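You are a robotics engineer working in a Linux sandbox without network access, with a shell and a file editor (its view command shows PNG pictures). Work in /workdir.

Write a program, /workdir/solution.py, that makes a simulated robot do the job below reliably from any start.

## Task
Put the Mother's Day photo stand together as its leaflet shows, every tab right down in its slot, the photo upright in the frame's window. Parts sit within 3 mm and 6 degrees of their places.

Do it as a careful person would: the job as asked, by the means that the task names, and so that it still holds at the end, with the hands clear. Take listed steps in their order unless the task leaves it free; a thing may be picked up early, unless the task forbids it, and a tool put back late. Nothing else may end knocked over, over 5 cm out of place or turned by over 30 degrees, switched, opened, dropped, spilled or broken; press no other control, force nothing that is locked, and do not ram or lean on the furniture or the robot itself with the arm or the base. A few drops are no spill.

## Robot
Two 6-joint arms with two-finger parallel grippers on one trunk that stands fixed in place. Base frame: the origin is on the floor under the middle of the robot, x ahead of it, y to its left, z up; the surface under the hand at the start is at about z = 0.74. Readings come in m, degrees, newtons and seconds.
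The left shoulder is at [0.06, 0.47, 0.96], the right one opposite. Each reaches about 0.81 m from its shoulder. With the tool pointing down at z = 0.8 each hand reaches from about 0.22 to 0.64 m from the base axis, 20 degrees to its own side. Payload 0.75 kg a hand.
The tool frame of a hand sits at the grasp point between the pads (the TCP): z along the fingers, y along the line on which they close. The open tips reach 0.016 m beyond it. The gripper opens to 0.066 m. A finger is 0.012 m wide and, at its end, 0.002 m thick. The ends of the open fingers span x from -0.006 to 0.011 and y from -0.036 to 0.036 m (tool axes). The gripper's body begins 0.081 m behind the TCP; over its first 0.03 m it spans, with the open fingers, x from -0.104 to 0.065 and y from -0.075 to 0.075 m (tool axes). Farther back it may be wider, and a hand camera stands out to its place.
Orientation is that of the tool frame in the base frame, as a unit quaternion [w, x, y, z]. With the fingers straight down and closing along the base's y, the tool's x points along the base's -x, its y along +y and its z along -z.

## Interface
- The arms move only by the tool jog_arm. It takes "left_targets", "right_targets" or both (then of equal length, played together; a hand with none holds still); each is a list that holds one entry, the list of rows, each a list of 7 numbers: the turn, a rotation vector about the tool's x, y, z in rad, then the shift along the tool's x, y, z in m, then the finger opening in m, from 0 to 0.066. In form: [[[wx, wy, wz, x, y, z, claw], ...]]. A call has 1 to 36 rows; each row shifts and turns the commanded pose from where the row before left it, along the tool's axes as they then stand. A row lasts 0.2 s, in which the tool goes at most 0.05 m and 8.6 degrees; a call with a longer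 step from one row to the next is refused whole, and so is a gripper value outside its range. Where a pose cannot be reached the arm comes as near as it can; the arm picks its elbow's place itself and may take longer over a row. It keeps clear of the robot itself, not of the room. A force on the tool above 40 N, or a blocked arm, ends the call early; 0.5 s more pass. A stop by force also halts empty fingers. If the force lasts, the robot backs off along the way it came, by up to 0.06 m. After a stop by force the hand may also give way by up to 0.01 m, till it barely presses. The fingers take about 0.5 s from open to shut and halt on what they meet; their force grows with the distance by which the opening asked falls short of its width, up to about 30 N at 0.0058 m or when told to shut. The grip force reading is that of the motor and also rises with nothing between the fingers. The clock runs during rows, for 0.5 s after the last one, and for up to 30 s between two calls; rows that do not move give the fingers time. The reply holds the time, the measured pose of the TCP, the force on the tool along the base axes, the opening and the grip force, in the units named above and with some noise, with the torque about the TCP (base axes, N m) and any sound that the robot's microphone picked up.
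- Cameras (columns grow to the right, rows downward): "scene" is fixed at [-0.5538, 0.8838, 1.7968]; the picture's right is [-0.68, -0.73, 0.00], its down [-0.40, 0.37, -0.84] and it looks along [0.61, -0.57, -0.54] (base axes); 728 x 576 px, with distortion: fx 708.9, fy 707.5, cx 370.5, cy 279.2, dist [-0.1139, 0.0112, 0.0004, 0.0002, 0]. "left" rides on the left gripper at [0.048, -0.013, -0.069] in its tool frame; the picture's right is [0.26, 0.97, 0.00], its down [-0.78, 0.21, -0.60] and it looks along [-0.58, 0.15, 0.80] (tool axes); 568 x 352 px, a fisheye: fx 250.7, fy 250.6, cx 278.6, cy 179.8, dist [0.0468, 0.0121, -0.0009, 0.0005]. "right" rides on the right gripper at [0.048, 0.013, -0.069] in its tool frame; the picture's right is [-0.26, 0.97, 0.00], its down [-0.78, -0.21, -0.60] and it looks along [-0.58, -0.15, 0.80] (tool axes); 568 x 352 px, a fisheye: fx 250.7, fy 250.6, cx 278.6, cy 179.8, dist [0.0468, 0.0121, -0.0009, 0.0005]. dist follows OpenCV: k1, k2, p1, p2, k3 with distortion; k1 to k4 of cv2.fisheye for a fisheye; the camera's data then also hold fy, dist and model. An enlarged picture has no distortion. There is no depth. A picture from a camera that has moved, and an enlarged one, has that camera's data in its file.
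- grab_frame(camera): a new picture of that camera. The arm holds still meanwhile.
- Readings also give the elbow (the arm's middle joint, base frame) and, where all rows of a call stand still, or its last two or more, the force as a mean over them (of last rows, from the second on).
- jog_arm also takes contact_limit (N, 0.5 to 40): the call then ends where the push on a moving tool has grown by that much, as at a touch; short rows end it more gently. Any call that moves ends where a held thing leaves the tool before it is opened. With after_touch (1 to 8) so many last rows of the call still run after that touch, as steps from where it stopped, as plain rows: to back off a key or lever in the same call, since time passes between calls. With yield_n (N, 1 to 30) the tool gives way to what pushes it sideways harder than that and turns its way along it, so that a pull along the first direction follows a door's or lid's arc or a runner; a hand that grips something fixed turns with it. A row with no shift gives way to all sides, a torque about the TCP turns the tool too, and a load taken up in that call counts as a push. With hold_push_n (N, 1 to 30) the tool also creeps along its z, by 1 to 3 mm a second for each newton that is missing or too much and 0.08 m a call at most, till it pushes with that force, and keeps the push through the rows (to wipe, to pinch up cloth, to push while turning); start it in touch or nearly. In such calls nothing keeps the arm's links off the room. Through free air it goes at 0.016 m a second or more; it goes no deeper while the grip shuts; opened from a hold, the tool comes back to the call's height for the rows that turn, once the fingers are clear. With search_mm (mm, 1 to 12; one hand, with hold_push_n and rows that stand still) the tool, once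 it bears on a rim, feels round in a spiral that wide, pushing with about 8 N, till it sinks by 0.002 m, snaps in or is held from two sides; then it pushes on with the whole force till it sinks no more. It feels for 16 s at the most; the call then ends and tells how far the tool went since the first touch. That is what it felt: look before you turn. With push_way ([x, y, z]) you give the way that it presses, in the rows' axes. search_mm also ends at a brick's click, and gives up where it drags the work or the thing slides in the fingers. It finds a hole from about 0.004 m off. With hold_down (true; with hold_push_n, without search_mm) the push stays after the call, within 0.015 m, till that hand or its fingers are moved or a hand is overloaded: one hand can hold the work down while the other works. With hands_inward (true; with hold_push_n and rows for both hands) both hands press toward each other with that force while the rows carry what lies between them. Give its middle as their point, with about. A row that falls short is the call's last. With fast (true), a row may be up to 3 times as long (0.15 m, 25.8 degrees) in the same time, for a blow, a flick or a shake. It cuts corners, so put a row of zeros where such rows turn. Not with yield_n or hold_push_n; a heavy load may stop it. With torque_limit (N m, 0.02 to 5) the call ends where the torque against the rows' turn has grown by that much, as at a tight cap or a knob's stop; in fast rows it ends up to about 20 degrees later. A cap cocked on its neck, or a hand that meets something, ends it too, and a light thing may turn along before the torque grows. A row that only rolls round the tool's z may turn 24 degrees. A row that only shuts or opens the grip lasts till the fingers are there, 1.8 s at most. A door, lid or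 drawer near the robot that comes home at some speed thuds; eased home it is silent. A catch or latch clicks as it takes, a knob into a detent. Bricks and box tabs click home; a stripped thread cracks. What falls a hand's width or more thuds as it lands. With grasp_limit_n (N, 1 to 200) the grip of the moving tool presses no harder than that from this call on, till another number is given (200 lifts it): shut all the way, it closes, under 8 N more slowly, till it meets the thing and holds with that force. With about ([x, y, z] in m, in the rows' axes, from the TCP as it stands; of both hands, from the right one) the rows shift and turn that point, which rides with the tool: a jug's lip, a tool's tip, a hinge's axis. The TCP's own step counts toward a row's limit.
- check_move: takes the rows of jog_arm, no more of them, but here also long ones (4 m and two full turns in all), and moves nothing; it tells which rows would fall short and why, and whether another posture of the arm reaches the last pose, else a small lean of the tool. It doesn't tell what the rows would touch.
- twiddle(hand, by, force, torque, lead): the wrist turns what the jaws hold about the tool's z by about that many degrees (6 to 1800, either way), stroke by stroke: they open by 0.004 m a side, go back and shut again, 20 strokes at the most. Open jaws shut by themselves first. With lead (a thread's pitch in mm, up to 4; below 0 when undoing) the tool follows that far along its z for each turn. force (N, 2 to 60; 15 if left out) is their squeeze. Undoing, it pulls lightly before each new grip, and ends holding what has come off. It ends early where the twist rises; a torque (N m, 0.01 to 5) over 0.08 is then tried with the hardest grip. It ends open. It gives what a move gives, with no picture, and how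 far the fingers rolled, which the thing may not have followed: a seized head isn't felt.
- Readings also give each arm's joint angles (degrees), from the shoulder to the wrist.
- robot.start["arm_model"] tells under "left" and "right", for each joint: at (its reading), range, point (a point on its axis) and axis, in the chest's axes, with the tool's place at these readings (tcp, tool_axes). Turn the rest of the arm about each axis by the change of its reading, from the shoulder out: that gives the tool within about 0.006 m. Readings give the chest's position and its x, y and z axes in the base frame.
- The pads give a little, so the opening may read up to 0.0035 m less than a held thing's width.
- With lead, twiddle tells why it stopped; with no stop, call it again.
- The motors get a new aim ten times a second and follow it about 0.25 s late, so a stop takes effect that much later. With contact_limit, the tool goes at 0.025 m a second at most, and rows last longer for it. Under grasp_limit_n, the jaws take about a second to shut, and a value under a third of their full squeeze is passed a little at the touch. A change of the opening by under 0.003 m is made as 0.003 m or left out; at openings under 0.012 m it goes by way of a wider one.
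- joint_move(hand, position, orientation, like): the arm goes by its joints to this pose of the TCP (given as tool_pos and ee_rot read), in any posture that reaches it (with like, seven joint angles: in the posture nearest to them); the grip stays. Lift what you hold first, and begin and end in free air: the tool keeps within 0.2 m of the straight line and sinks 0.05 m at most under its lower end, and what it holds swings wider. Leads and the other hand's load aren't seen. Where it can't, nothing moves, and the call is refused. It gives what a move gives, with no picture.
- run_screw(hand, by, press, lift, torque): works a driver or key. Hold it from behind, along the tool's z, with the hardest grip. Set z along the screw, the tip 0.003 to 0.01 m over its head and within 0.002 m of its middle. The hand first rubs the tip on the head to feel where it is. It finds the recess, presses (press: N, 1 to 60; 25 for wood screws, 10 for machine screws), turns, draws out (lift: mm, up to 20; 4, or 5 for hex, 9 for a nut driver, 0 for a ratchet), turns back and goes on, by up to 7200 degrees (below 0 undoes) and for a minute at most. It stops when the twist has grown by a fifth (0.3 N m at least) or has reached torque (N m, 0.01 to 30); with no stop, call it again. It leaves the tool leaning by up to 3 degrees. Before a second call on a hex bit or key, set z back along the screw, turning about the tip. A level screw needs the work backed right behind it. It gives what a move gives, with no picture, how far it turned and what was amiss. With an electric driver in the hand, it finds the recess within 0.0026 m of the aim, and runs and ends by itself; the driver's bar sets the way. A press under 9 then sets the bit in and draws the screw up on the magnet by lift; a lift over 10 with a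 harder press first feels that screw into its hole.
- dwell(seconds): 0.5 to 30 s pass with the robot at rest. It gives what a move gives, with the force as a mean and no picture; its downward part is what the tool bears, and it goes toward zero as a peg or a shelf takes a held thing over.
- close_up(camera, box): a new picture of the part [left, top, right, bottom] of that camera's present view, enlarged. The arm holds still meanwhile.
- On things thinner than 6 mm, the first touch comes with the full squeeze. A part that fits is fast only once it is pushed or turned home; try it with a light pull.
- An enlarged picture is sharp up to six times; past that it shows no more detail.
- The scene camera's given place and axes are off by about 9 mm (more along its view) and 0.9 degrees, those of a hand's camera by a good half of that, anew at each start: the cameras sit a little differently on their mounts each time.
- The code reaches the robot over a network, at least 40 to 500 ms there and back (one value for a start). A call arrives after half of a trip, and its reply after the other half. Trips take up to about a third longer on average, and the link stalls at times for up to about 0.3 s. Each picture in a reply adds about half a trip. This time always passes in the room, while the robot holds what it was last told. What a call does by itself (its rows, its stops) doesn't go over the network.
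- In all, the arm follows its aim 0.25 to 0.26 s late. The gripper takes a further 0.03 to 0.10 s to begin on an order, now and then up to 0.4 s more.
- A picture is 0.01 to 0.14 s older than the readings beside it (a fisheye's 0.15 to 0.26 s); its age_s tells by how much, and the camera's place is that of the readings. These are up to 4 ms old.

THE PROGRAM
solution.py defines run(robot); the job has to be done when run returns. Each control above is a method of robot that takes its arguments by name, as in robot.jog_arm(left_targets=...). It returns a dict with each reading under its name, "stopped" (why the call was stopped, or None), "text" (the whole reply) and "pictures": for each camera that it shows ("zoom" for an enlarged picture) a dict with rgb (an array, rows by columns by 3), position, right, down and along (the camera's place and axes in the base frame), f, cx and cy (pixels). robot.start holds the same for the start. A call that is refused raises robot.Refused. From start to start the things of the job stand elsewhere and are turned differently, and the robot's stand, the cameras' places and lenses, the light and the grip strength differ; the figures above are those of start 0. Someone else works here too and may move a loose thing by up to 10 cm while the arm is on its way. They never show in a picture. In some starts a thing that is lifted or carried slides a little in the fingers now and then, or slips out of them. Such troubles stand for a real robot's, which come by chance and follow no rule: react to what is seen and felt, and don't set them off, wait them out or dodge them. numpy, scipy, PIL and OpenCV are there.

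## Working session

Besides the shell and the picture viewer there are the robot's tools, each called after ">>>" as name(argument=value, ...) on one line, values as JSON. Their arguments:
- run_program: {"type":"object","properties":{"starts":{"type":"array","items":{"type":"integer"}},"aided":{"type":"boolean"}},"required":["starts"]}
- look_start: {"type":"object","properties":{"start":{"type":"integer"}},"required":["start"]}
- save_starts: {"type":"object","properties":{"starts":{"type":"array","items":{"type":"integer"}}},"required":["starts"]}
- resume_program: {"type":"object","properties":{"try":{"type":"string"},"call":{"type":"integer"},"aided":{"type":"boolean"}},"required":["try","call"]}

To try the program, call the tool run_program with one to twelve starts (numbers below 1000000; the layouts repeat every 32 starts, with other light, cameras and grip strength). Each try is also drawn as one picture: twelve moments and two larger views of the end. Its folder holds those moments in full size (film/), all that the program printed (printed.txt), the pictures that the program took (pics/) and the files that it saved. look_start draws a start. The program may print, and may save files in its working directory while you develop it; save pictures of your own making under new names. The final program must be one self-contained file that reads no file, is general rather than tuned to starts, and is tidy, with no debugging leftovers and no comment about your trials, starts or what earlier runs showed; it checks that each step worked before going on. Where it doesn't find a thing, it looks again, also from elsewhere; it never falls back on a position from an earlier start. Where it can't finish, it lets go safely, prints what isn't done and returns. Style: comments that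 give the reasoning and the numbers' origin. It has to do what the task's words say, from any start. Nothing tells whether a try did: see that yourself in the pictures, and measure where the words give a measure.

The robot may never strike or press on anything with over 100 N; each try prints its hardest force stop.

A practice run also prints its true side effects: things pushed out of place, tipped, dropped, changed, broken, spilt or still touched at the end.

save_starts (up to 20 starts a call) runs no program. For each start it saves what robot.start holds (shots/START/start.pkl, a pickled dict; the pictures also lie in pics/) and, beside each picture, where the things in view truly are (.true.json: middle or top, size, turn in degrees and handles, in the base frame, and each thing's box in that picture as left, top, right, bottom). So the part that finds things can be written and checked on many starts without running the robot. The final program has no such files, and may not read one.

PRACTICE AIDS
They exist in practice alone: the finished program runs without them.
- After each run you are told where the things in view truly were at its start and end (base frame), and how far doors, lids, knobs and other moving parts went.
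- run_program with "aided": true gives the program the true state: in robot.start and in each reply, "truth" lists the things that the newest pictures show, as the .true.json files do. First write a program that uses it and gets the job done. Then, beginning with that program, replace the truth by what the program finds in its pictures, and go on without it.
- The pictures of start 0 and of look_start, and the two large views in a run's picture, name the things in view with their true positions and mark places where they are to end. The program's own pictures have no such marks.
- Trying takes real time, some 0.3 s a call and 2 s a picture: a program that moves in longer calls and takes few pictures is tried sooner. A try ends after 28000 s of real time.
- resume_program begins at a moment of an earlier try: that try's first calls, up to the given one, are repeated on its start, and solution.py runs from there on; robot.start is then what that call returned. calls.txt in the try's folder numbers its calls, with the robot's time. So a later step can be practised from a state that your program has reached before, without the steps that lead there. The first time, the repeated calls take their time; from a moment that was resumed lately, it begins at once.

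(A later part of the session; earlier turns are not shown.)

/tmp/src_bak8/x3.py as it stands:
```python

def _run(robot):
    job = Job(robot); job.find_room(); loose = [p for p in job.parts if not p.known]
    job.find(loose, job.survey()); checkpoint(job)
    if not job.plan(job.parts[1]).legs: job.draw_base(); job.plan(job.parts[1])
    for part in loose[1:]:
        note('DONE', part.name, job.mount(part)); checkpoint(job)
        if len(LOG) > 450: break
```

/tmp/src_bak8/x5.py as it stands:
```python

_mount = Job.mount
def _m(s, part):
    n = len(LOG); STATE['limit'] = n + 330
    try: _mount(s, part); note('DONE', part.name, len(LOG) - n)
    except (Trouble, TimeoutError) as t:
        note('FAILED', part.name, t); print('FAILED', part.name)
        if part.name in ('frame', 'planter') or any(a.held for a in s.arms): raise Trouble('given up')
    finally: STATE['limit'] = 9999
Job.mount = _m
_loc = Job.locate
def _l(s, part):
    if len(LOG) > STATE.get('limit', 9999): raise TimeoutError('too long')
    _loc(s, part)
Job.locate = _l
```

```bash
cd /workdir; cat n.sh; cat src/x3.py src/x5.py
```

```text
#!/bin/bash
# n.sh RUN START [grep -v pattern]: compact notes
cat /workdir/runs/$(printf %03d $1)_*start$2/notes.txt | grep -vE "${3:-^$}" | sed 's/  */ /g;s/\[ /[/g;s/ \]/]/g;s/\b0\././g;s/array//g'

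# planter and roses only, each rose gripped many times
Job.unfinished = lambda s: [p for p in s.parts[10:] if p.socket is not p.home]
Job.cornered = lambda s, p: False
_pinch = Drive.pinch
def _p(s, o):
    out = []
    for i in range(10):
        wide = s.opening; _pinch(s, o); out.append(f"{s.width*1000:.1f}/{s.squeeze}{'!' if s.reply['stopped'] else ''}")
        s.set_fingers(max(wide, .025), 1)
    note('CYCLES', *out); _pinch(s, o)
Drive.pinch = _p
_rel = Carry.release
def _r(s):
    _rel(s)
    if s.leg.grip.light:
        v = s.bench.look(s.arm); note('holding EMPTY', Evidence(v, v.pictures[0], s.bench.things(s.part)).score(s.part.shape, (s.arm.tool @ s.arm.hold)[None])[0])
Carry.release = _r
_adv = Job.advance
def _a(s):
    if len(LOG) > 480: raise SystemError('too long')
    _adv(s)
Job.advance = _a

_adv = Job.advance
def _a(s):
    if len(LOG) > 1150: raise SystemError('too long')
    _adv(s)
Job.advance = _a
```

```bash
cd /workdir && cat src/p6_bench.py
```

```text
# ---------------------------------------------------------------- looking

PARKED = np.array([0, -25, 115, 0, 70, 0]) * DEG  # drawn in and high up, beside the mat

UNSEEN = [Body('loose parts', ROOM[0].shape, shift(Z * 0.09))]  # a rose on end is that high

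IN_SOCKET = spread(1.5, np.array([0.4, 0.4, 2]))  # the doubt about a part that stands in a socket

# Places (x, y) that each hand looks at in turn. The first ones have many edges round them.
SURVEY = {'left': [(0, 60), (-40, 200), (-60, 0), (70, 130), (-140, 120), (70, 20), (-130, 300), (-20, -60)],
          'right': [(0, -100), (-50, -230), (-60, -20), (70, -130), (-140, -150), (40, -360), (-130, -370), (-20, 50)]}


class Bench:
    """What is known of the table, the parts and the arms, and the ways of looking at them."""

    def __init__(self, robot):
        self.robot, self.parts, self.random = robot, kit(), np.random.default_rng(0)
        self.base = self.parts[0]
        self.place_robot(np.eye(4))

    def place_robot(self, board):
        self.arms = [Arm(self.robot, side, board) for side in ('left', 'right')]
        self.room = ROOM + [Body('deck', DECK, inv(board))]

    def other(self, arm):
        return self.arms[arm is self.arms[0]]

    def things(self, *without):
        """All that stands still."""
        held = [arm.held for arm in self.arms]
        return BOARD + self.room + [part for part in self.parts if part.known and part not in (*held, *without)]

    def obstacles(self, arm, *without):
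        other = self.other(arm)
        return self.things(*without) + other.loaded(other.joints)

    def go(self, arm, postures, more=()):
        """Takes the first of the postures that has room and a free way to it. `more` is space to keep out of, or to
        get out of."""
        obstacles = self.obstacles(arm)
        roomy = (joints for joints in postures
                 if clearance(arm.loaded(joints), obstacles + list(more), 0.1) > arm.caution(joints))
        obstacles += [body for body in more if clearance(arm.loaded(arm.joints), [body]) > 0.01]
        for joints in itertools.islice(roomy, 8):
            stops = route(arm, joints, obstacles)
            if stops:
                return arm.travel(stops)
        raise Trouble(f'the {arm.side} arm has no free way')

    def go_to(self, arm, tool):
        stops = route(arm, arm.reach(tool), self.obstacles(arm))
        if not stops:
            raise Trouble(f'the {arm.side} arm has no free way')
        arm.travel(stops)

    def park(self, arm):
        if sweep(arm.joints, PARKED) > 0.05:
            self.go(arm, [PARKED])

    def find_room(self):
        """Finds the board and the leaflet, to a few cm, with the scene camera."""
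        data = self.robot.start['pictures']['scene']
        for _ in range(3):
            view = View([Picture(data)], camera_pose(data), self.arms[0].bodies() + self.arms[1].bodies() + self.room[-1:])
            seen = find_board(view, self.parts)
            if seen:
                board = view.pose @ inv(seen.pose)  # any tilt in this is the camera's
                self.place_robot(pose(rot(rotvec(board) * Z), apply(board, Z * MAT_TOP * MM) * (1, 1, 0)))
                self.room += find_leaflet([seen], self.things())
                return
            data = self.robot.grab_frame(camera='scene')['pictures']['scene']
        raise Trouble('the board was not found')

    def look(self, arm, points=None):
        """A view from a hand's camera, with a close-up of the points if there are any. The camera finds its own
        pose from the board's edges, and the arm's calibration learns from that."""
        wide = Picture(self.robot.grab_frame(camera=arm.side)['pictures'][arm.side])
        view = View([wide], arm.true.camera(arm.joints), self.robot_parts(arm))
        view.balance(self.things())
        doubt = 2 * arm.true.doubt(arm.joints)
        if len(arm.true.sights) < 4:  # the base slides when parts are put in, so it is a landmark only at first
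            view = lock_on(view, self.things(), doubt)
            for doubt in spread(2, 10), spread(0.7, 4):
                fit = self.find_camera(view, BOARD + [self.base], doubt)
        else:
            fit = self.find_camera(view, BOARD, doubt)
        if fit:
            arm.true.learn(arm.joints, view.pose, fit.info)
        view.robot_parts = self.robot_parts(arm)
        if points is not None:
            view.pictures += self.close_up(arm, view, points).pictures
        return view

    def close_up(self, arm, view, points):
        """A new, enlarged view of the points, from where the arm has taken a wide one."""
        wide, pictures = view.pictures[0], []
        box = wide.box_round(apply(inv(view.pose), points))
        if box:
            pictures = [Picture(self.robot.close_up(camera=arm.side, box=box)['pictures']['zoom'])]
            pictures[0].tint = wide.tint
        return View(pictures, view.pose, self.robot_parts(arm))

    def robot_parts(self, arm):
        """What the arm's camera may see of the robot."""
        return arm.bodies()[:4] + self.other(arm).bodies()

    def scenery(self):
        return self.things() + [arm.held for arm in self.arms if arm.held]

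    def find_camera(self, view, landmarks, doubt):
        """Corrects the view's pose. Right fits find some 90 % of the edges, wrong ones under 50 %."""
        fit = Fit([view], landmarks, self.scenery(), view.pose, doubt)
        if fit.share < 0.6:
            return None
        view.pose = inv(fit.moved) @ view.pose
        return fit

    def survey(self):
        """Looks the table over with both hands, in the postures about which their calibration knows least."""
        views = [self.look(arm) for arm in self.arms]
        for arm in self.arms:
            self.park(self.other(arm))
            for x, y in SURVEY[arm.side]:
                places = viewpoints(arm, spot(x, y, MAT_TOP)[:3, 3], (0.2, 0.36), (45, 90), self.random, 60)
                postures = [self.random.choice(postures) for _, postures in places]
                self.go(arm, sorted(postures, key=lambda joints: -np.linalg.det(arm.true.doubt(joints))), UNSEEN)
                views.append(self.look(arm))
        return views

    def find(self, parts, views):
        """Seeks the parts all over the table in these views. The likeliest sighting is given out first, so that
        no part is taken for another."""
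        bodies = self.things()
        evidence = [Evidence(view, view.pictures[0], bodies) for view in views]
        places = lattice(range(-250, 300, 8), range(-620, 600, 8), 0, [0])
        above = Z * 8  # so high that the rays are as good as plumb
        rays = unit(places[:, :3, 3] + Z * MAT_TOP * MM - above)
        places[:, :3, 3] = above + rays * cast(BOARD + ROOM[:1] + [self.base], above, rays)[0][:, None]
        found = [(*sighting, kind) for kind in dict.fromkeys(part.kind for part in parts)
                 for sighting in sightings(kind, evidence, bodies, places)]
        for merit, at, kind in sorted(found, key=lambda sighting: -sighting[0]):
            missing = [part for part in parts if part.kind is kind and not part.known]
            if missing and merit > 0.1 and all(norm(part.middle - apply(at, kind.middle)) > 0.014
                                                for part in self.parts if part.known):
                missing[0].put(at)
                missing[0].known = True

    def move(self, part, by):
        """Notes that a part has moved, and with it all that sits in it."""
        part.put(by @ part.pose)
        for guest in self.parts:
            if guest.socket and guest.socket.host is part:
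                self.move(guest, by)

    def measure(self, part, views, doubt, frame=None):
        """Fits the part's pose to the views, from a guess with this doubt in this frame (else the board's axes at
        the part's origin). Tells whether the part was seen there, or gives None if it would be hidden."""
        frame = shift(part.pose[:3, 3]) if frame is None else frame
        if part.kind.round:  # its spin doesn't show
            axis = part.pose[:3, 2] @ frame[:3, :3]
            across = np.eye(3) - 0.99 * np.outer(axis, axis)
            doubt = doubt.copy()
            doubt[:3, :3] = across @ doubt[:3, :3] @ across
        fit = Fit(views, [part], self.scenery(), frame, doubt, spacing=5)
        seen = bool(fit.share > (0.45 if part.kind.round else 0.55)) if fit.count > 12 else None
        if seen:
            self.move(part, fit.moved)
        return seen

    def watch(self, arm, sets, more, unlike=(), heights=(8, 60)):
        """Brings the arm's camera to where it sees most of each of these sets of points. One picture tells distance
        to a few mm only, so a further one should look across the lines of sight of the views that it is `unlike`."""
        target, bodies, rated = np.vstack(sets).mean(0), self.scenery() + self.other(arm).bodies(), []
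        for place, postures in viewpoints(arm, target, (0.13, 0.36), heights, self.random, 200):
            merit = 3 * np.mean([np.sqrt(in_sight(place, points, bodies).mean()) for points in sets])
            merit -= 2 * norm(place - target)
            merit += 3 * min([0.75] + [norm(np.cross(unit(view.pose[:3, 3] - target), unit(place - target)))
                                       for view in unlike])
            rated += [(merit - 0.4 * sweep(joints, arm.joints), joints) for joints in postures]
        self.go(arm, [joints for _, joints in sorted(rated, key=lambda pair: -pair[0])], more)

    def look_round(self, points, count=3):
        """Views of some points from several sides, by the nearer hand."""
        arm, views = min(self.arms, key=lambda arm: norm(arm.true.shoulder[:3, 3] - points.mean(0))), []
        self.park(self.other(arm))
        for _ in range(count):
            self.watch(arm, [points[::len(points) // 40 + 1]], UNSEEN, views, (15, 85))
            views.append(self.look(arm, np.r_[points, points.mean(0) + np.r_[np.eye(3), -np.eye(3)] * 0.045]))
        return views

    def fills_window(self, photo):
        """Down in its pocket the photo shows no edge. Its grass then fills the foot of the window, and has far less
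        blue in it than the frame's back or the photo's white border."""
        points = apply(photo.pose, np.array([(-1.3, y, 14) for y in range(-4, 22, 2)]) * MM)
        view, = self.look_round(points, 1)
        picture = view.pictures[-1]
        tones = tone(picture.sample(picture.project(apply(inv(view.pose), points))[None]))[0] - picture.tint
        note('window', np.median(tones, 0))  #D
        return np.median(tones[:, 2]) < -0.2

    def stands_in(self, part, socket, views):
        """Fits the part to the views at whatever depth in a socket suits them best, and tells whether it is there."""
        others = [body for body in self.scenery() if body is not part]
        guesses = [socket.pose(sunk) for sunk in np.arange(socket.depth, 0, -0.006)]
        best = max((Fit(views, [Body(part.name, part.shape, at)], others, at, IN_SOCKET, spacing=5) for at in guesses),
                   key=lambda fit: fit.found - fit.count / 2)
        part.put(best.moved @ best.frame)
        return bool(self.measure(part, views, IN_SOCKET))

    def seek(self, part, at):
        """Looks for a part about a pose: in a socket there, or else lying loose."""
        part.put(at)
        part.known = True  # the hands keep off the place meanwhile
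        part.settle()
        if part.kind is PHOTO and part.socket is part.home and self.fills_window(part):
            return
        views = self.look_round(apply(at, part.shape.dots))
        self.measure(self.base, views, level_spread(1.5, 3))
        # Roses creep, so loose neighbours are sought anew as well.
        near = [other for other in self.parts[1:] if other is not part and other.known and not other.socket
                and norm(other.middle - part.middle) < 0.09]
        if not any(self.stands_in(part, socket, views) for socket in dict.fromkeys(part.visited)
                   if socket.depth and norm(socket.seat[:2, 3] - at[:2, 3]) < 0.03):
            for each in part, *near:
                each.known, each.socket = False, None
            self.find([part, *near], views)
            for other in near:
                other.known = True

    def locate(self, part):
        """Makes sure of where a part is: it looks where the part should be, then where it has been, then everywhere."""
        places = []
        for at in [part.pose] + [socket.seat for socket in part.visited[:-3:-1]]:
            if all(norm(at[:3, 3] - place) > 0.04 for place in places):
                places.append(at[:3, 3])
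                self.seek(part, at)
                if part.known:
                    return part.settle()
        self.find([part], self.survey())
        raise Trouble(f"the {part.name} is {'elsewhere' if part.known else 'nowhere to be seen'}")

    def inspect(self):
        """Looks the stand over: where the base is, and whether each part still sits in its place."""
        base, standing = self.base, [part for part in self.parts[1:] if part.socket is part.home]
        views = self.look_round(np.vstack([apply(part.pose, part.shape.corners) for part in (base, *standing)]))
        if not self.measure(base, views, level_spread(5, 8)):
            evidence = [Evidence(view, view.pictures[0], BOARD + self.room) for view in views]
            poses = base.pose @ lattice(range(-110, 111, 10), range(-110, 111, 10), 0, range(-30, 31, 10))
            best = poses[sum(seen.score(base.shape, poses) for seen in evidence).argmax()]
            self.move(base, best @ inv(base.pose))
            if not self.measure(base, views, level_spread(5, 8)):
                raise Trouble('the base is not to be seen')
        for part in standing:
            seen = part.kind is PHOTO or self.measure(part, views, IN_SOCKET)
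            part.settle()
            if seen is False:
                part.socket = None
        note('INSPECT', [part.name for part in standing if not part.socket])  #D
```

```bash
cd /workdir && sed -n '/^def tone/,$p' src/p3_vision.py; cat src/z_dev.py; cat v.py
```

```text
def tone(rgb):
    """Brightness and two hue ratios as logarithms, so that exposure and colour cast only add to them."""
    red, green, blue = np.moveaxis(np.log(np.asarray(rgb, np.float32) + 10), -1, 0)
    return np.stack([(red + green + blue) / 3, red - green, blue - green], -1)


TONES = tone(list(COLOURS.values()))


def mismatch(tones, paint):
    """How unlike the paint the tones are, as a sum of squared deviations. Shade changes brightness much
    and hue little."""
    slack = 0.045 + 0.13 * np.abs(TONES[paint]) + 0.04 * (TONES[paint][..., :1] < 4.3)
    slack[..., 0] = 0.6
    return (((tones - TONES[paint]) / slack) ** 2).sum(-1)


class Picture:
    """An image with its lens."""

    def __init__(self, data):
        self.rgb = np.asarray(data['rgb'], np.float32)
        self.focal = np.array([data['f'], data.get('fy', data['f'])])
        self.centre = np.array([data['cx'], data['cy']])
        self.size = np.array(self.rgb.shape[1::-1])
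        self.model = data.get('model')
        self.tint = np.zeros(3, np.float32)
        # The lens as a table from the angle off the axis to the radius in the image.
        self.angles = np.linspace(0, 1.5 if self.model != 'radial' else 0.9, 3000)
        self.radii = self.angles if self.model == 'fisheye' else np.tan(self.angles)
        if self.model:
            terms = data['dist'][:4 if self.model == 'fisheye' else 2]
            self.radii = self.radii * np.polyval([*terms[::-1], 1], self.radii ** 2)

    def project(self, points):
        off = norm(points[..., :2]) + 1e-12
        radius = np.interp(np.arctan2(off, points[..., 2]), self.angles, self.radii, right=50)
        return points[..., :2] * (radius / off)[..., None] * self.focal + self.centre

    def rays(self, pixels):
        flat = (pixels - self.centre) / self.focal
        angle = np.interp(norm(flat), self.radii, self.angles)[..., None]
        return np.concatenate([unit(flat) * np.sin(angle), np.cos(angle)], -1)

    def shows(self, pixels, border=3):
        inside = ((pixels > border) & (pixels < self.size - 1 - border)).all(-1)
        if self.model == 'fisheye':  # black outside a circle of about 280 px
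            inside &= norm(pixels - self.centre) < 278 - border
        return inside

    def box_round(self, points):
        """The square for a close-up of the points, or None if they don't show. A sixth of the width is the
        smallest that still adds detail."""
        pixels = self.project(points)
        pixels = pixels[self.shows(pixels)]
        if not len(pixels):
            return None
        half = np.clip(np.ptp(pixels, axis=0).max() / 2 + 8, self.size[0] / 12, 110)
        middle = ((pixels.min(0) + pixels.max(0)) / 2).clip(half, self.size - half)
        return [int(value) for value in (*(middle - half), *(middle + half))]

    def sample(self, pixels):
        return cv2.remap(self.rgb, pixels.astype(np.float32), None, cv2.INTER_CUBIC,
                         borderMode=cv2.BORDER_REPLICATE).clip(0, 255)

    def grid(self, step):
        return np.stack(np.meshgrid(*[np.arange(step // 2, n, step) for n in self.size]), -1).astype(float)


class View:
    """Pictures from one camera pose, and the robot's own parts as they stood then."""

    def __init__(self, pictures, at, robot_parts=()):
        self.pictures, self.pose, self.robot_parts = pictures, at, list(robot_parts)

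    def moved(self, by):
        return View(self.pictures, by @ self.pose,
                    [Body(body.name, body.shape, by @ body.pose) for body in self.robot_parts])

    def cast(self, picture, pixels, bodies):
        return cast(list(bodies) + self.robot_parts, self.pose[:3, 3],
                    picture.rays(pixels.reshape(-1, 2)) @ self.pose[:3, :3].T)

    def balance(self, bodies):
        """Takes each picture's exposure and colour cast from the large, known surfaces."""
        for picture in self.pictures:
            pixels = picture.grid(16)
            paint = self.cast(picture, pixels, bodies)[1]
            known = np.isin(paint, [PAINT['mat'], PAINT['table']]) & picture.shows(pixels).ravel()
            if known.sum() > 30:
                picture.tint = np.median((tone(picture.sample(pixels)).reshape(-1, 3) - TONES[paint])[known], 0)
            else:
                picture.tint = self.pictures[0].tint


class Edges:
    """The edge points of some bodies that a picture should show, and how well the picture matches each of
    them at every offset across its edge."""

    def __init__(self, view, picture, targets, others, reach, spacing):
        self.view, self.picture, self.reach = view, picture, reach
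        self.points, self.along, self.owner = self.outline(targets)
        self.keep(picture.shows(self.pixels()), 'points', 'along', 'owner')
        self.start = self.pixels()
        ahead = picture.project(apply(inv(view.pose), self.points + self.along * 1e-4))
        self.across = unit(ahead - self.start)[:, ::-1] * (1, -1)
        self.paints = np.zeros((len(self.points), 2), int)
        self.score = np.zeros((len(self.points), 2 * reach + 1))
        self.offset = self.score.copy()
        if len(self.points):
            self.thin_out(spacing)
            self.keep_visible(list(targets) + [body for body in others if body not in targets])
        if len(self.points):
            self.match()

    def keep(self, which, *names):
        for name in names or ('points', 'along', 'owner', 'start', 'across', 'paints', 'score', 'offset'):
            setattr(self, name, getattr(self, name)[which])

    def pixels(self, moved=np.eye(4)):
        return self.picture.project(apply(inv(self.view.pose) @ moved, self.points))

    def outline(self, targets):
        """Silhouette edges, and creases that face the camera."""
        points, along, owner = [], [], []
        for index, body in enumerate(targets):
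            at, way, one, two = body.shape.marks.transpose(1, 0, 2)
            sight = apply(inv(body.pose), self.view.pose[:3, 3]) - at
            front = (one * sight).sum(1) > 0, (two * sight).sum(1) > 0
            shown = (front[0] != front[1]) | (front[0] & ((one * two).sum(1) < 0.6))
            points.append(apply(body.pose, at[shown]))
            along.append(way[shown] @ body.pose[:3, :3].T)
            owner += [index] * shown.sum()
        return np.vstack(points), np.vstack(along), np.array(owner, int)

    def thin_out(self, spacing):
        """One point for each stretch of an edge; edges that coincide in the picture count once."""
        steep = np.abs(self.across[:, 0]) > 0.707
        far = norm(self.points - self.view.pose[:3, 3])
        line = (np.cross(self.points, self.along) * np.sign(self.along @ (3.1, 1.7, 1))[:, None] / (0.5 * MM))
        cells = np.c_[np.where(steep, self.start[:, 1], self.start[:, 0]) // spacing, line.round(), steep]
        order = np.argsort(far)
        self.keep(order[np.unique(cells[order], axis=0, return_index=True)[1]])

    def keep_visible(self, bodies):
        """Looks just past each point on both sides: an edge shows where the two sides differ, nothing hides
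        the point, and no other edge runs so close that the two blur into one."""
        steps = np.array([-2.5, -0.6, 0.6, 2.5])[:, None, None]
        depth, paint, normal, _ = (found.reshape(4, len(self.points), *found.shape[1:]) for found in
                                   self.view.cast(self.picture, self.start + steps * self.across, bodies))
        far = norm(self.points - self.view.pose[:3, 3])
        slack = 0.7 * MM + 3 * far / self.picture.focal[0]
        bent = (normal[:-1] * normal[1:]).sum(-1) < 0.6
        differ = (paint[1] != paint[2]) | bent[1]
        exposed = (depth[1:3].min(0) > far - 3 * slack) & (np.abs(depth[1:3] - far).min(0) < slack)
        alone = (paint[0] == paint[1]) & (paint[2] == paint[3])
        self.paints = paint[1:3].T
        self.keep(differ & exposed & alone)

    def profiles(self):
        """The colours along a line across each edge, averaged over a few pixels along the edge."""
        offsets = np.arange(-self.reach - 3, self.reach + 4)
        line = self.start[:, None] + offsets[:, None] * self.across[:, None]
        ahead = self.across[:, None, ::-1] * (1, -1)
        rgb = np.mean([self.picture.sample(line + step * ahead) for step in (-2, -1, 0, 1, 2)], 0)
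        return rgb, self.picture.shows(line[:, 3:-3], 2)

    def match(self):
        rgb, shown = self.profiles()
        slope = norm(rgb[:, 3:-1] - rgb[:, 1:-3])
        contrast = norm(rgb[:, 4:-2] - rgb[:, 2:-4]) / (norm(rgb[:, 3:-3]) + 60)
        tones = tone((rgb[:, 1:] + rgb[:, :-1]) / 2) - self.picture.tint
        score = shown * contrast ** 2 / (contrast ** 2 + 0.05 ** 2)
        for side, paint in zip((tones[:, :-5], tones[:, 5:]), self.paints.T[..., None]):
            score *= np.where(paint > 0, 1 / (1 + (mismatch(side, paint) / 10) ** 2), 0.8)
        # Only the slope's peaks count; a parabola places them between the pixels.
        before, here, after = slope[:, :-2], slope[:, 1:-1], slope[:, 2:]
        self.score = score * ((here > before) & (here >= after))
        between = (after - before) / (2 * np.maximum(2 * here - before - after, 1e-9))
        self.offset = np.arange(-self.reach, self.reach + 1) + between.clip(-0.5, 0.5)

    def shifts(self, moved):
        return ((self.pixels(moved) - self.start) * self.across).sum(1)

    def slopes(self, frame, step):
        """How far each point has gone across its edge after a step in the frame, and the derivative of that."""
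        moves = [frame @ motion(step + nudge) @ inv(frame) for nudge in np.r_[np.zeros((1, 6)), np.eye(6) * 1e-5]]
        shifts = np.array([self.shifts(moved) for moved in moves])
        return shifts[0], (shifts[1:] - shifts[0]).T / 1e-5


class Fit:
    """Finds the rigid motion of some bodies that lays their edges on those in the views.

    The motion is sought as a step in `frame` with the covariance `prior`. Afterwards `moved` is that motion
    in the board's frame, `info` the inverse covariance that the pictures alone give the step, and `share`
    the part of the expected edge points that was found."""

    def __init__(self, views, targets, others, frame, prior, spacing=7):
        self.views, self.targets, self.others, self.frame = views, targets, others, frame
        self.spacing, self.prior = spacing, prior
        self.step, self.info = np.zeros(6), np.zeros((6, 6))
        self.share, self.count, self.found = 0.0, 0, 0.0
        for doubt, widths in ((1, (3, 2, 1.2)), (0, (1.5, 1, 0.7, 0.7))):
            self.gather(doubt)
            if self.count < 8:
                break
            if doubt:
                self.search()
            for width in widths:
                self.refine(width)

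    @property
    def moved(self):
        return self.frame @ motion(self.step) @ inv(self.frame)

    def gather(self, doubt):
        """Collects the edges at the present step, looking as far to their sides as the prior asks."""
        self.origin = self.step.copy()
        targets = [Body(body.name, body.shape, self.moved @ body.pose) for body in self.targets]
        others = [body for body in self.others if body not in self.targets]
        sigma = np.sqrt(np.diag(self.prior))
        self.edges = []
        for view in self.views:
            nearest = min(self.targets, key=lambda body: norm(body.pose[:3, 3] - view.pose[:3, 3]))
            far = max(norm(nearest.pose[:3, 3] - view.pose[:3, 3]), 0.08)
            lever = min(norm(apply(nearest.pose, nearest.shape.corners) - self.frame[:3, 3]).max() / far, 1)
            angle = 2.5 * np.hypot(sigma[:3].max() * lever, sigma[3:].max() / min(far, 0.2))
            for picture in view.pictures:
                reach = int(min(4 + doubt * angle * picture.focal[0], 70))
                self.edges.append(Edges(view, picture, targets, others, reach, self.spacing))
        self.edges = [edges for edges in self.edges if len(edges.points)]
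        self.count = sum(len(edges.points) for edges in self.edges)

    def slopes(self, edges):
        """The edges were gathered at the step `origin`; this is how they lie at the present one."""
        return edges.slopes(self.frame @ motion(self.origin), step_of(inv(motion(self.origin)) @ motion(self.step)))

    def search(self):
        """Draws steps from the prior, keeps those that match best and draws again round them, ever closer.
        This gets past neighbouring edges, at which a mere descent would stop."""
        random = np.random.default_rng(0)
        stride = self.count // 350 + 1
        slopes = [self.slopes(edges)[1][::stride] for edges in self.edges]
        root = np.linalg.cholesky(self.prior)
        sway = np.vstack(slopes) @ root
        strength, axes = np.linalg.eigh(sway.T @ sway / len(sway))
        draws = random.normal(size=(2500, 6))
        draws[0] = 0
        for width in np.geomspace(max(np.sqrt(strength.sum()) / 3.5, 1.5), 1.2, 7):
            total = 0
            for edges, slope in zip(self.edges, slopes):
                gaps = np.subtract.outer(*[np.arange(edges.score.shape[1])] * 2)
                near = np.exp(-gaps ** 2 * 2 / width ** 2)
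                table = np.pad((edges.score[::stride] ** 4 @ near) ** 0.25, ((0, 0), (1, 1)))
                index = (draws @ (slope @ root).T + edges.reach + 1.5).clip(0, table.shape[1] - 1).astype(int)
                total = total + table[np.arange(len(slope)), index].sum(1)
            best = draws[np.argsort((draws ** 2).sum(1) * 0.004 - total / len(sway))[:30]]
            scatter = np.minimum(0.5 * width / np.sqrt(strength + 1e-9), 0.5)
            draws = np.r_[best, best.repeat(25, 0) + random.normal(size=(750, 6)) * scatter @ axes.T]
        self.step = root @ best[0]

    def refine(self, width):
        """One Gauss-Newton step toward the nearest good edge of each point."""
        info, pull, self.found = np.zeros((6, 6)), np.zeros(6), 0.0
        for edges in self.edges:
            shifts, slope = self.slopes(edges)
            misses = edges.offset - shifts[:, None]
            scale = max(edges.picture.focal[0] / 500, 1)  # the shapes are no finer in a close-up
            weights = edges.score / (1 + (misses / (width * scale)) ** 2) ** 2
            pick = np.arange(len(shifts)), weights.argmax(1)
            edges.miss, edges.weight = misses[pick], weights[pick]
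            edges.hit = (np.abs(edges.miss) < 1.2 * scale) & (edges.score[pick] > 0.15)
            # Neighbouring points err alike, so each counts as good to a pixel only.
            info += slope.T * edges.weight @ slope / scale ** 2
            pull += slope.T @ (edges.weight * edges.miss) / scale ** 2
            self.found += edges.hit.sum()
        stiffness = np.linalg.inv(self.prior)
        self.step = self.step + np.linalg.solve(info + stiffness, pull - stiffness @ self.step)
        self.info, self.share = info, self.found / self.count


class Evidence:
    """For each pixel of a picture, how much better each paint explains it than the known bodies do."""

    def __init__(self, view, picture, bodies):
        self.view, self.picture, self.maps = view, picture, {}
        pixels = picture.grid(4)
        depth, paint = (found.reshape(pixels.shape[:2]) for found in view.cast(picture, pixels, bodies)[:2])
        self.depth = np.where(picture.shows(pixels), depth, 0)
        self.tones = tone(cv2.GaussianBlur(picture.rgb, None, 0.6)) - picture.tint
        self.known = np.full(self.tones.shape[:2], 99, np.float32)
        for index in np.unique(paint):  # near a border, the paint of either side will do
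            near = cv2.resize(cv2.dilate(np.uint8(paint == index), np.ones((3, 3))), tuple(picture.size)) > 0
            self.known[near] = np.minimum(self.known[near], mismatch(self.tones[near], index) if index else -1)

    def odds(self, paint):
        """Logarithmic, and bounded both ways, so that no few pixels decide."""
        if paint not in self.maps:
            likely = np.exp(-mismatch(self.tones, paint) / 2) + 0.02
            self.maps[paint] = np.log(likely / (np.exp(-self.known / 2) + 0.02)) * (self.known >= 0) * bool(paint)
        return self.maps[paint]

    def score(self, shape, poses):
        """The mean odds over the shape's skin, for each of its poses."""
        points, normals, paints = (column[::len(column) // 130 + 1] for column in shape.skin)
        seen = inv(self.view.pose) @ poses
        turns = seen[:, :3, :3].transpose(0, 2, 1)
        points = points @ turns + seen[:, None, :3, 3]
        far = norm(points)
        column, row = (self.picture.project(points) + 0.5).clip(0, self.picture.size - 4).astype(int).transpose(2, 0, 1)
        weight = -((normals @ turns * points).sum(-1) / far).clip(None, 0)
        weight *= far < self.depth[row // 4, column // 4] * 1.03
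        return sum((self.odds(paint)[row[:, paints == paint], column[:, paints == paint]]
                    * weight[:, paints == paint]).sum(1) for paint in set(paints)) * 4 / len(paints)


def lattice(xs, ys, z, yaws):
    """Level poses at all pairings of these places (mm) and turns (degrees)."""
    turns = np.array([pose(rot(Z * yaw * DEG)) for yaw in yaws])
    return (np.array([spot(x, y, z) for x in xs for y in ys])[:, None] @ turns).reshape(-1, 4, 4)


def level_spread(degrees, mm):
    """The covariance of a step for something that stays flat on the table."""
    return spread(np.array([0.01, 0.01, degrees]), np.array([mm, mm, 0.01]))


def climb(score, poses, about, doubt):
    """Keeps the best of some poses, scatters new ones round them by turns about a point, and so on, ever closer."""
    random = np.random.default_rng(0)
    for shrink in np.geomspace(1, 0.15, 8):
        best = poses[np.argsort(-score(poses))[:12]]
        steps = random.normal(size=(len(best) * 25, 6)) * np.sqrt(np.diag(doubt)) * shrink
        poses = np.r_[best, best.repeat(25, 0) @ shift(about) @ motions(steps) @ shift(-about)]
    return poses[score(poses).argmax()]


def find_board(view, parts):
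    """The scene camera's view as it stands in the board's frame, or None. The board is found by its colours
    first, and then by its edges."""
    bodies = BOARD + [part for part in parts if part.known]
    poses = lattice(range(320, 650, 15), range(-255, 260, 15), 0, range(-24, 25, 6))
    for _ in range(3):  # each round knows the colour cast better
        evidence = Evidence(view, view.pictures[0], [Body('table', ROOM[0].shape, shift(X * 0.5))])
        guess = poses[sum(evidence.score(body.shape, poses @ body.pose) for body in bodies
                          if body.name in ('base', 'mat', 'frame')).argmax()]
        seen = view.moved(inv(guess))
        seen.balance(bodies + ROOM)
        fit = Fit([seen], bodies, ROOM, spot(0, 0, MAT_TOP), spread(np.array([1, 1, 3]), 12), spacing=4)
        if fit.share > 0.6:
            return seen.moved(inv(fit.moved))
    return None


def lock_on(view, bodies, doubt):
    """Roughly places a view whose pose is in too much doubt to go by edges: it lays the patches of colour that the
    bodies should show on those in the picture."""
    picture = view.pictures[0]
    pixels = picture.grid(4)
    depth, paint, _, owner = view.cast(picture, pixels, bodies)
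    free = picture.shows(pixels) & (owner < len(bodies)).reshape(pixels.shape[:2])
    tones = tone(picture.sample(pixels)) - picture.tint
    liking = np.array([1 / (1 + mismatch(tones, index) / 3) for index in range(len(TONES))])
    liking = (liking - 0.4) * free
    chosen = np.concatenate([some[::len(some) // 150 + 1] for some in
                             (np.flatnonzero(paint == index) for index in range(1, len(TONES)))])
    points = picture.rays(pixels.reshape(-1, 2)[chosen]) * depth[chosen, None]

    def score(poses):
        seen = picture.project(points @ poses[:, :3, :3].transpose(0, 2, 1) + poses[:, None, :3, 3])
        column, row = (seen.clip(0, picture.size - 1) // 4).astype(int).transpose(2, 0, 1)
        return liking[paint[chosen], row, column].sum(1) / (free[row, column].sum(1) + 50)

    guesses = motions(np.random.default_rng(0).multivariate_normal(np.zeros(6), doubt, 2000))
    best = climb(score, guesses, np.median(points, 0), spread(2, 7))
    return view.moved(view.pose @ inv(best) @ inv(view.pose))


def buried(points):
    """How far the points lie under the mat's or the table's top."""
    over_mat = ((points > MAT.low + 3 * MM) & (points < MAT.high - 3 * MM))[..., :2].all(-1)
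    return (np.where(over_mat, MAT_TOP, TABLE_TOP) * MM - points[..., 2]).clip(0)


def at_rest(kind, at):
    """The pose, lifted out of the table. A round part gets the spin that has one of its grips level."""
    level = unit(np.cross(Z, at[:3, 2]) + Y * 1e-6)
    turn = np.c_[np.cross(level, at[:3, 2]), level, at[:3, 2]] if kind.round else at[:3, :3]
    return pose(turn, at[:3, 3] + Z * buried(apply(at, kind.shape.corners)).max())


def sightings(kind, evidence, bodies, places):
    """Poses in which a part of this kind shows, each with a merit. Its main colour is sought over the places
    first; where that shows, the whole part is turned and shifted till its colours and then its edges fit."""
    points, _, paints = kind.shape.skin
    main = max(kind.shape.solids, key=lambda solid: solid.volume).paint
    heart = points[paints == main].mean(0)
    blob = Shape(slab(0, 0, 12, 12, (2, 14), list(COLOURS)[main]), pitch=4)
    warmth = np.array([seen.score(blob, places) for seen in evidence])
    total, found = warmth.sum(0), []
    # It may lie as it does on a level top, or lean on something in any way.
    choices = (np.array([pose(rot(Z * yaw * DEG) @ rest[:3, :3]) for rest in kind.rests for yaw in range(0, 360, 4)]),
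               motions(np.c_[Rotation.random(500, random_state=0).as_rotvec(), np.zeros((500, 3))]))
    for _ in range(6):
        index = total.argmax()
        if total[index] <= 0:
            break
        place = places[index, :3, 3] + Z * 0.011
        total[norm(places[:, :2, 3] - place[:2]) < 0.025] = 0
        best = [evidence[i] for i in np.argsort([norm(seen.view.pose[:3, 3] - place) for seen in evidence])
                if warmth[i, index]][:7]

        def score(poses):
            corners = kind.shape.corners[::3] @ poses[:, :3, :3].transpose(0, 2, 1) + poses[:, None, :3, 3]
            return (sum(seen.score(kind.shape, poses) for seen in best) / (len(best) + 1)
                    - (buried(corners).max(1) / 0.015) ** 2)

        for turns in choices:
            at = shift(place) @ turns[0] @ shift(-heart)
            for doubt in spread(15, 6), spread(8, 3):  # a thin stem tells the turn only once the place is right
                at = climb(score, np.r_[[at], shift(apply(at, heart)) @ turns @ shift(-heart)], heart, doubt)
            for doubt in spread(6, 2), spread(3, 1):
                fit = Fit([seen.view for seen in best], [Body('part', kind.shape, at)], bodies, at @ shift(heart),
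                          doubt, 3)
                at = fit.moved @ at
            if buried(apply(at, kind.shape.corners)).max() < 4 * MM:
                found.append(((fit.found / (fit.count + 20) - 0.45) * max(score(at[None])[0] + 0.3, 0),
                              at_rest(kind, at)))
            note('  sighting', list(COLOURS)[main], apply(at, kind.middle) / MM, len(best), fit.share, fit.count, score(at[None])[0])  #D
    return found


def find_leaflet(views, bodies):
    """The leaflet as an obstacle. It is sought all along the strip behind the mat; if its edges aren't found,
    it is taken to fill all of that."""
    fits = [Fit(views, [Body('leaflet', LEAFLET, at)], bodies, at, level_spread(5, 18), spacing=5)
            for at in lattice([185], range(-125, 126, 50), TABLE_TOP, (-6, 6))]
    fit = max(fits, key=lambda fit: fit.share)
    places = [fit.moved @ fit.frame] if fit.share > 0.6 else [spot(135, y, TABLE_TOP) for y in (-120, 120)]
    return [Body('leaflet', LEAFLET, at) for at in places]

# ---- development wrapper
import pickle, time, os, traceback
np.set_printoptions(precision=2, suppress=True, linewidth=200)
UNITS = np.r_[[DEG] * 3, [MM] * 3]
NOTES, LOG, STATE = [], [], {'pic': 0}
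def note(*a):
    NOTES.append(f'[{len(LOG)}] ' + ' '.join(f'{x:.2f}' if isinstance(x, float) else str(x) for x in a))
class Rec:
    def __init__(s, robot): s.r, s.start, s.Refused = robot, robot.start, robot.Refused; s.see(robot.start)
    def see(s, r):
        for t in r.get('truth') or []:
            l = STATE.setdefault('truth', {}).setdefault(t['name'], [])
            if all(norm(np.subtract(t['centre'], u['centre'])) > .005 for u in l): l.append(t)
    def __getattr__(s, n):
        def f(**k):
            t0 = time.time(); r = getattr(s.r, n)(**k); o = dict(r); s.see(r); o['wall'] = time.time() - t0
            o['pictures'] = {c: {a: b for a, b in v.items() if a != 'rgb'} for c, v in (r.get('pictures') or {}).items()}
            LOG.append((n, k, o))
            for v in (r.get('pictures') or {}).values(): v['id'] = len(LOG)
            return r
        return f
_pi = Picture.__init__
def _pinit(s, data): _pi(s, data); s.id = data.get('id', 0)
Picture.__init__ = _pinit
FITS = []
def _named(bodies): return [(b.name, SHAPES.index(b.shape), b.pose.copy()) for b in bodies]
SHAPES = [b.shape for b in BOARD + ROOM + kit()] + [LEAFLET, DECK, FINGER_END, FINGER_ROOT, PALM, FORE_LINK, UPPER_LINK]
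_fi = Fit.__init__
def _finit(s, views, targets, others, frame, prior, *a, **k):
    rec = dict(call=len(LOG), views=[([(p.id, p.tint) for p in v.pictures], v.pose.copy(), _named(v.robot_parts)) for v in views],
               targets=_named(targets), others=_named([b for b in others if b not in targets]), frame=frame.copy(), prior=prior, a=a, k=k)
    _fi(s, views, targets, others, frame, prior, *a, **k)
    rec.update(share=s.share, count=s.count, step=s.step); FITS.append(rec)
    if targets[0] is BOARD[0]: note(f'   fit{len(FITS)-1} cam', s.share, s.count, s.step / UNITS)
    elif targets[0].name != 'leaflet': note(f'   fit{len(FITS)-1}', targets[0].name, s.share, s.count, s.step / UNITS)
Fit.__init__ = _finit
MOVES = []
_fo = Drive.follow
def _follow(s, path, learn):
    q0 = s.joints; _fo(s, path, learn); MOVES.append(dict(call=len(LOG), side=s.side, learn=learn, q0=q0, path=np.array(path), q=s.joints, ways=s.ways, lags=s.lags.copy()))
Drive.follow = _follow
def use_truth(job):
    T = STATE.get('truth')
    if not T: return
    O = np.array(T['pocket frame'][0]['centre']) * [1, 1, 0] - [.085, .265, 0]; by = {p.name: p for p in job.parts}
    for n, l in {'little sun hat': ['hat'], 'matchbox planter': ['planter'], 'short paper rose': ['left short rose', 'right short rose'], 'tall paper rose': ['tall rose']}.items():
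        for m, t in zip(l, T.get(n, [])[-len(l):]):
            kind = by[m].kind; y = t['yaw'] * DEG
            R = rot(Z * (y - np.pi / 2)) @ rot(Y * t['tilt'] * DEG) if 'rose' in n else rot(Z * (y + np.pi / 2)) @ rot(Y * t['tilt'] * DEG * (t['tilt'] > 60)) if kind is PLANTER else np.eye(3)
            by[m].put(pose(R, np.array(t['centre']) - O - R @ kind.middle)); by[m].known = True
def _shared(): return [STATE['robot']] + SHAPES + BOARD + ROOM + [p.kind for p in kit()]
def checkpoint(job):
    sh = _shared()
    class P(pickle.Pickler):
        def persistent_id(s, o):
            if isinstance(o, type) and globals().get(o.__name__) is o: return o.__name__
            return next((i for i, x in enumerate(sh) if x is o), None)
    with open(f'state{len(LOG) + STATE.get("base", 0)}.pkl', 'wb') as f: P(f).dump(job)
    note('checkpoint', time.process_time())
_run = run
def run(robot):
    pickle.dump(robot.start, open('start.pkl', 'wb')); STATE['robot'] = Rec(robot); t0 = time.time()
    try: _run(STATE['robot'])
    except Exception: note(traceback.format_exc()); print(traceback.format_exc()[-120:])
    finally:
        open('notes.txt', 'w').write('\n'.join(NOTES) + '\n'); pickle.dump((LOG, FITS, MOVES), open('log.pkl', 'wb'))
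        print(len(LOG), 'calls', int(time.time() - t0), 's, cpu', int(time.process_time()))
exec(open('ld.py').read())
import sys
r=Run(sys.argv[1]); ims=[]
for a in sys.argv[2:]:
    ims+=[r.pic(int(a[1:])).rgb[...,::-1].astype(np.uint8)] if a[0]=='p' else r.show(int(a.rstrip('z')),a[-1]=='z')
c=int(os.environ.get('C',min(len(ims),3))); sheet(ims,c,int(os.environ.get('W',1700))//c)
```

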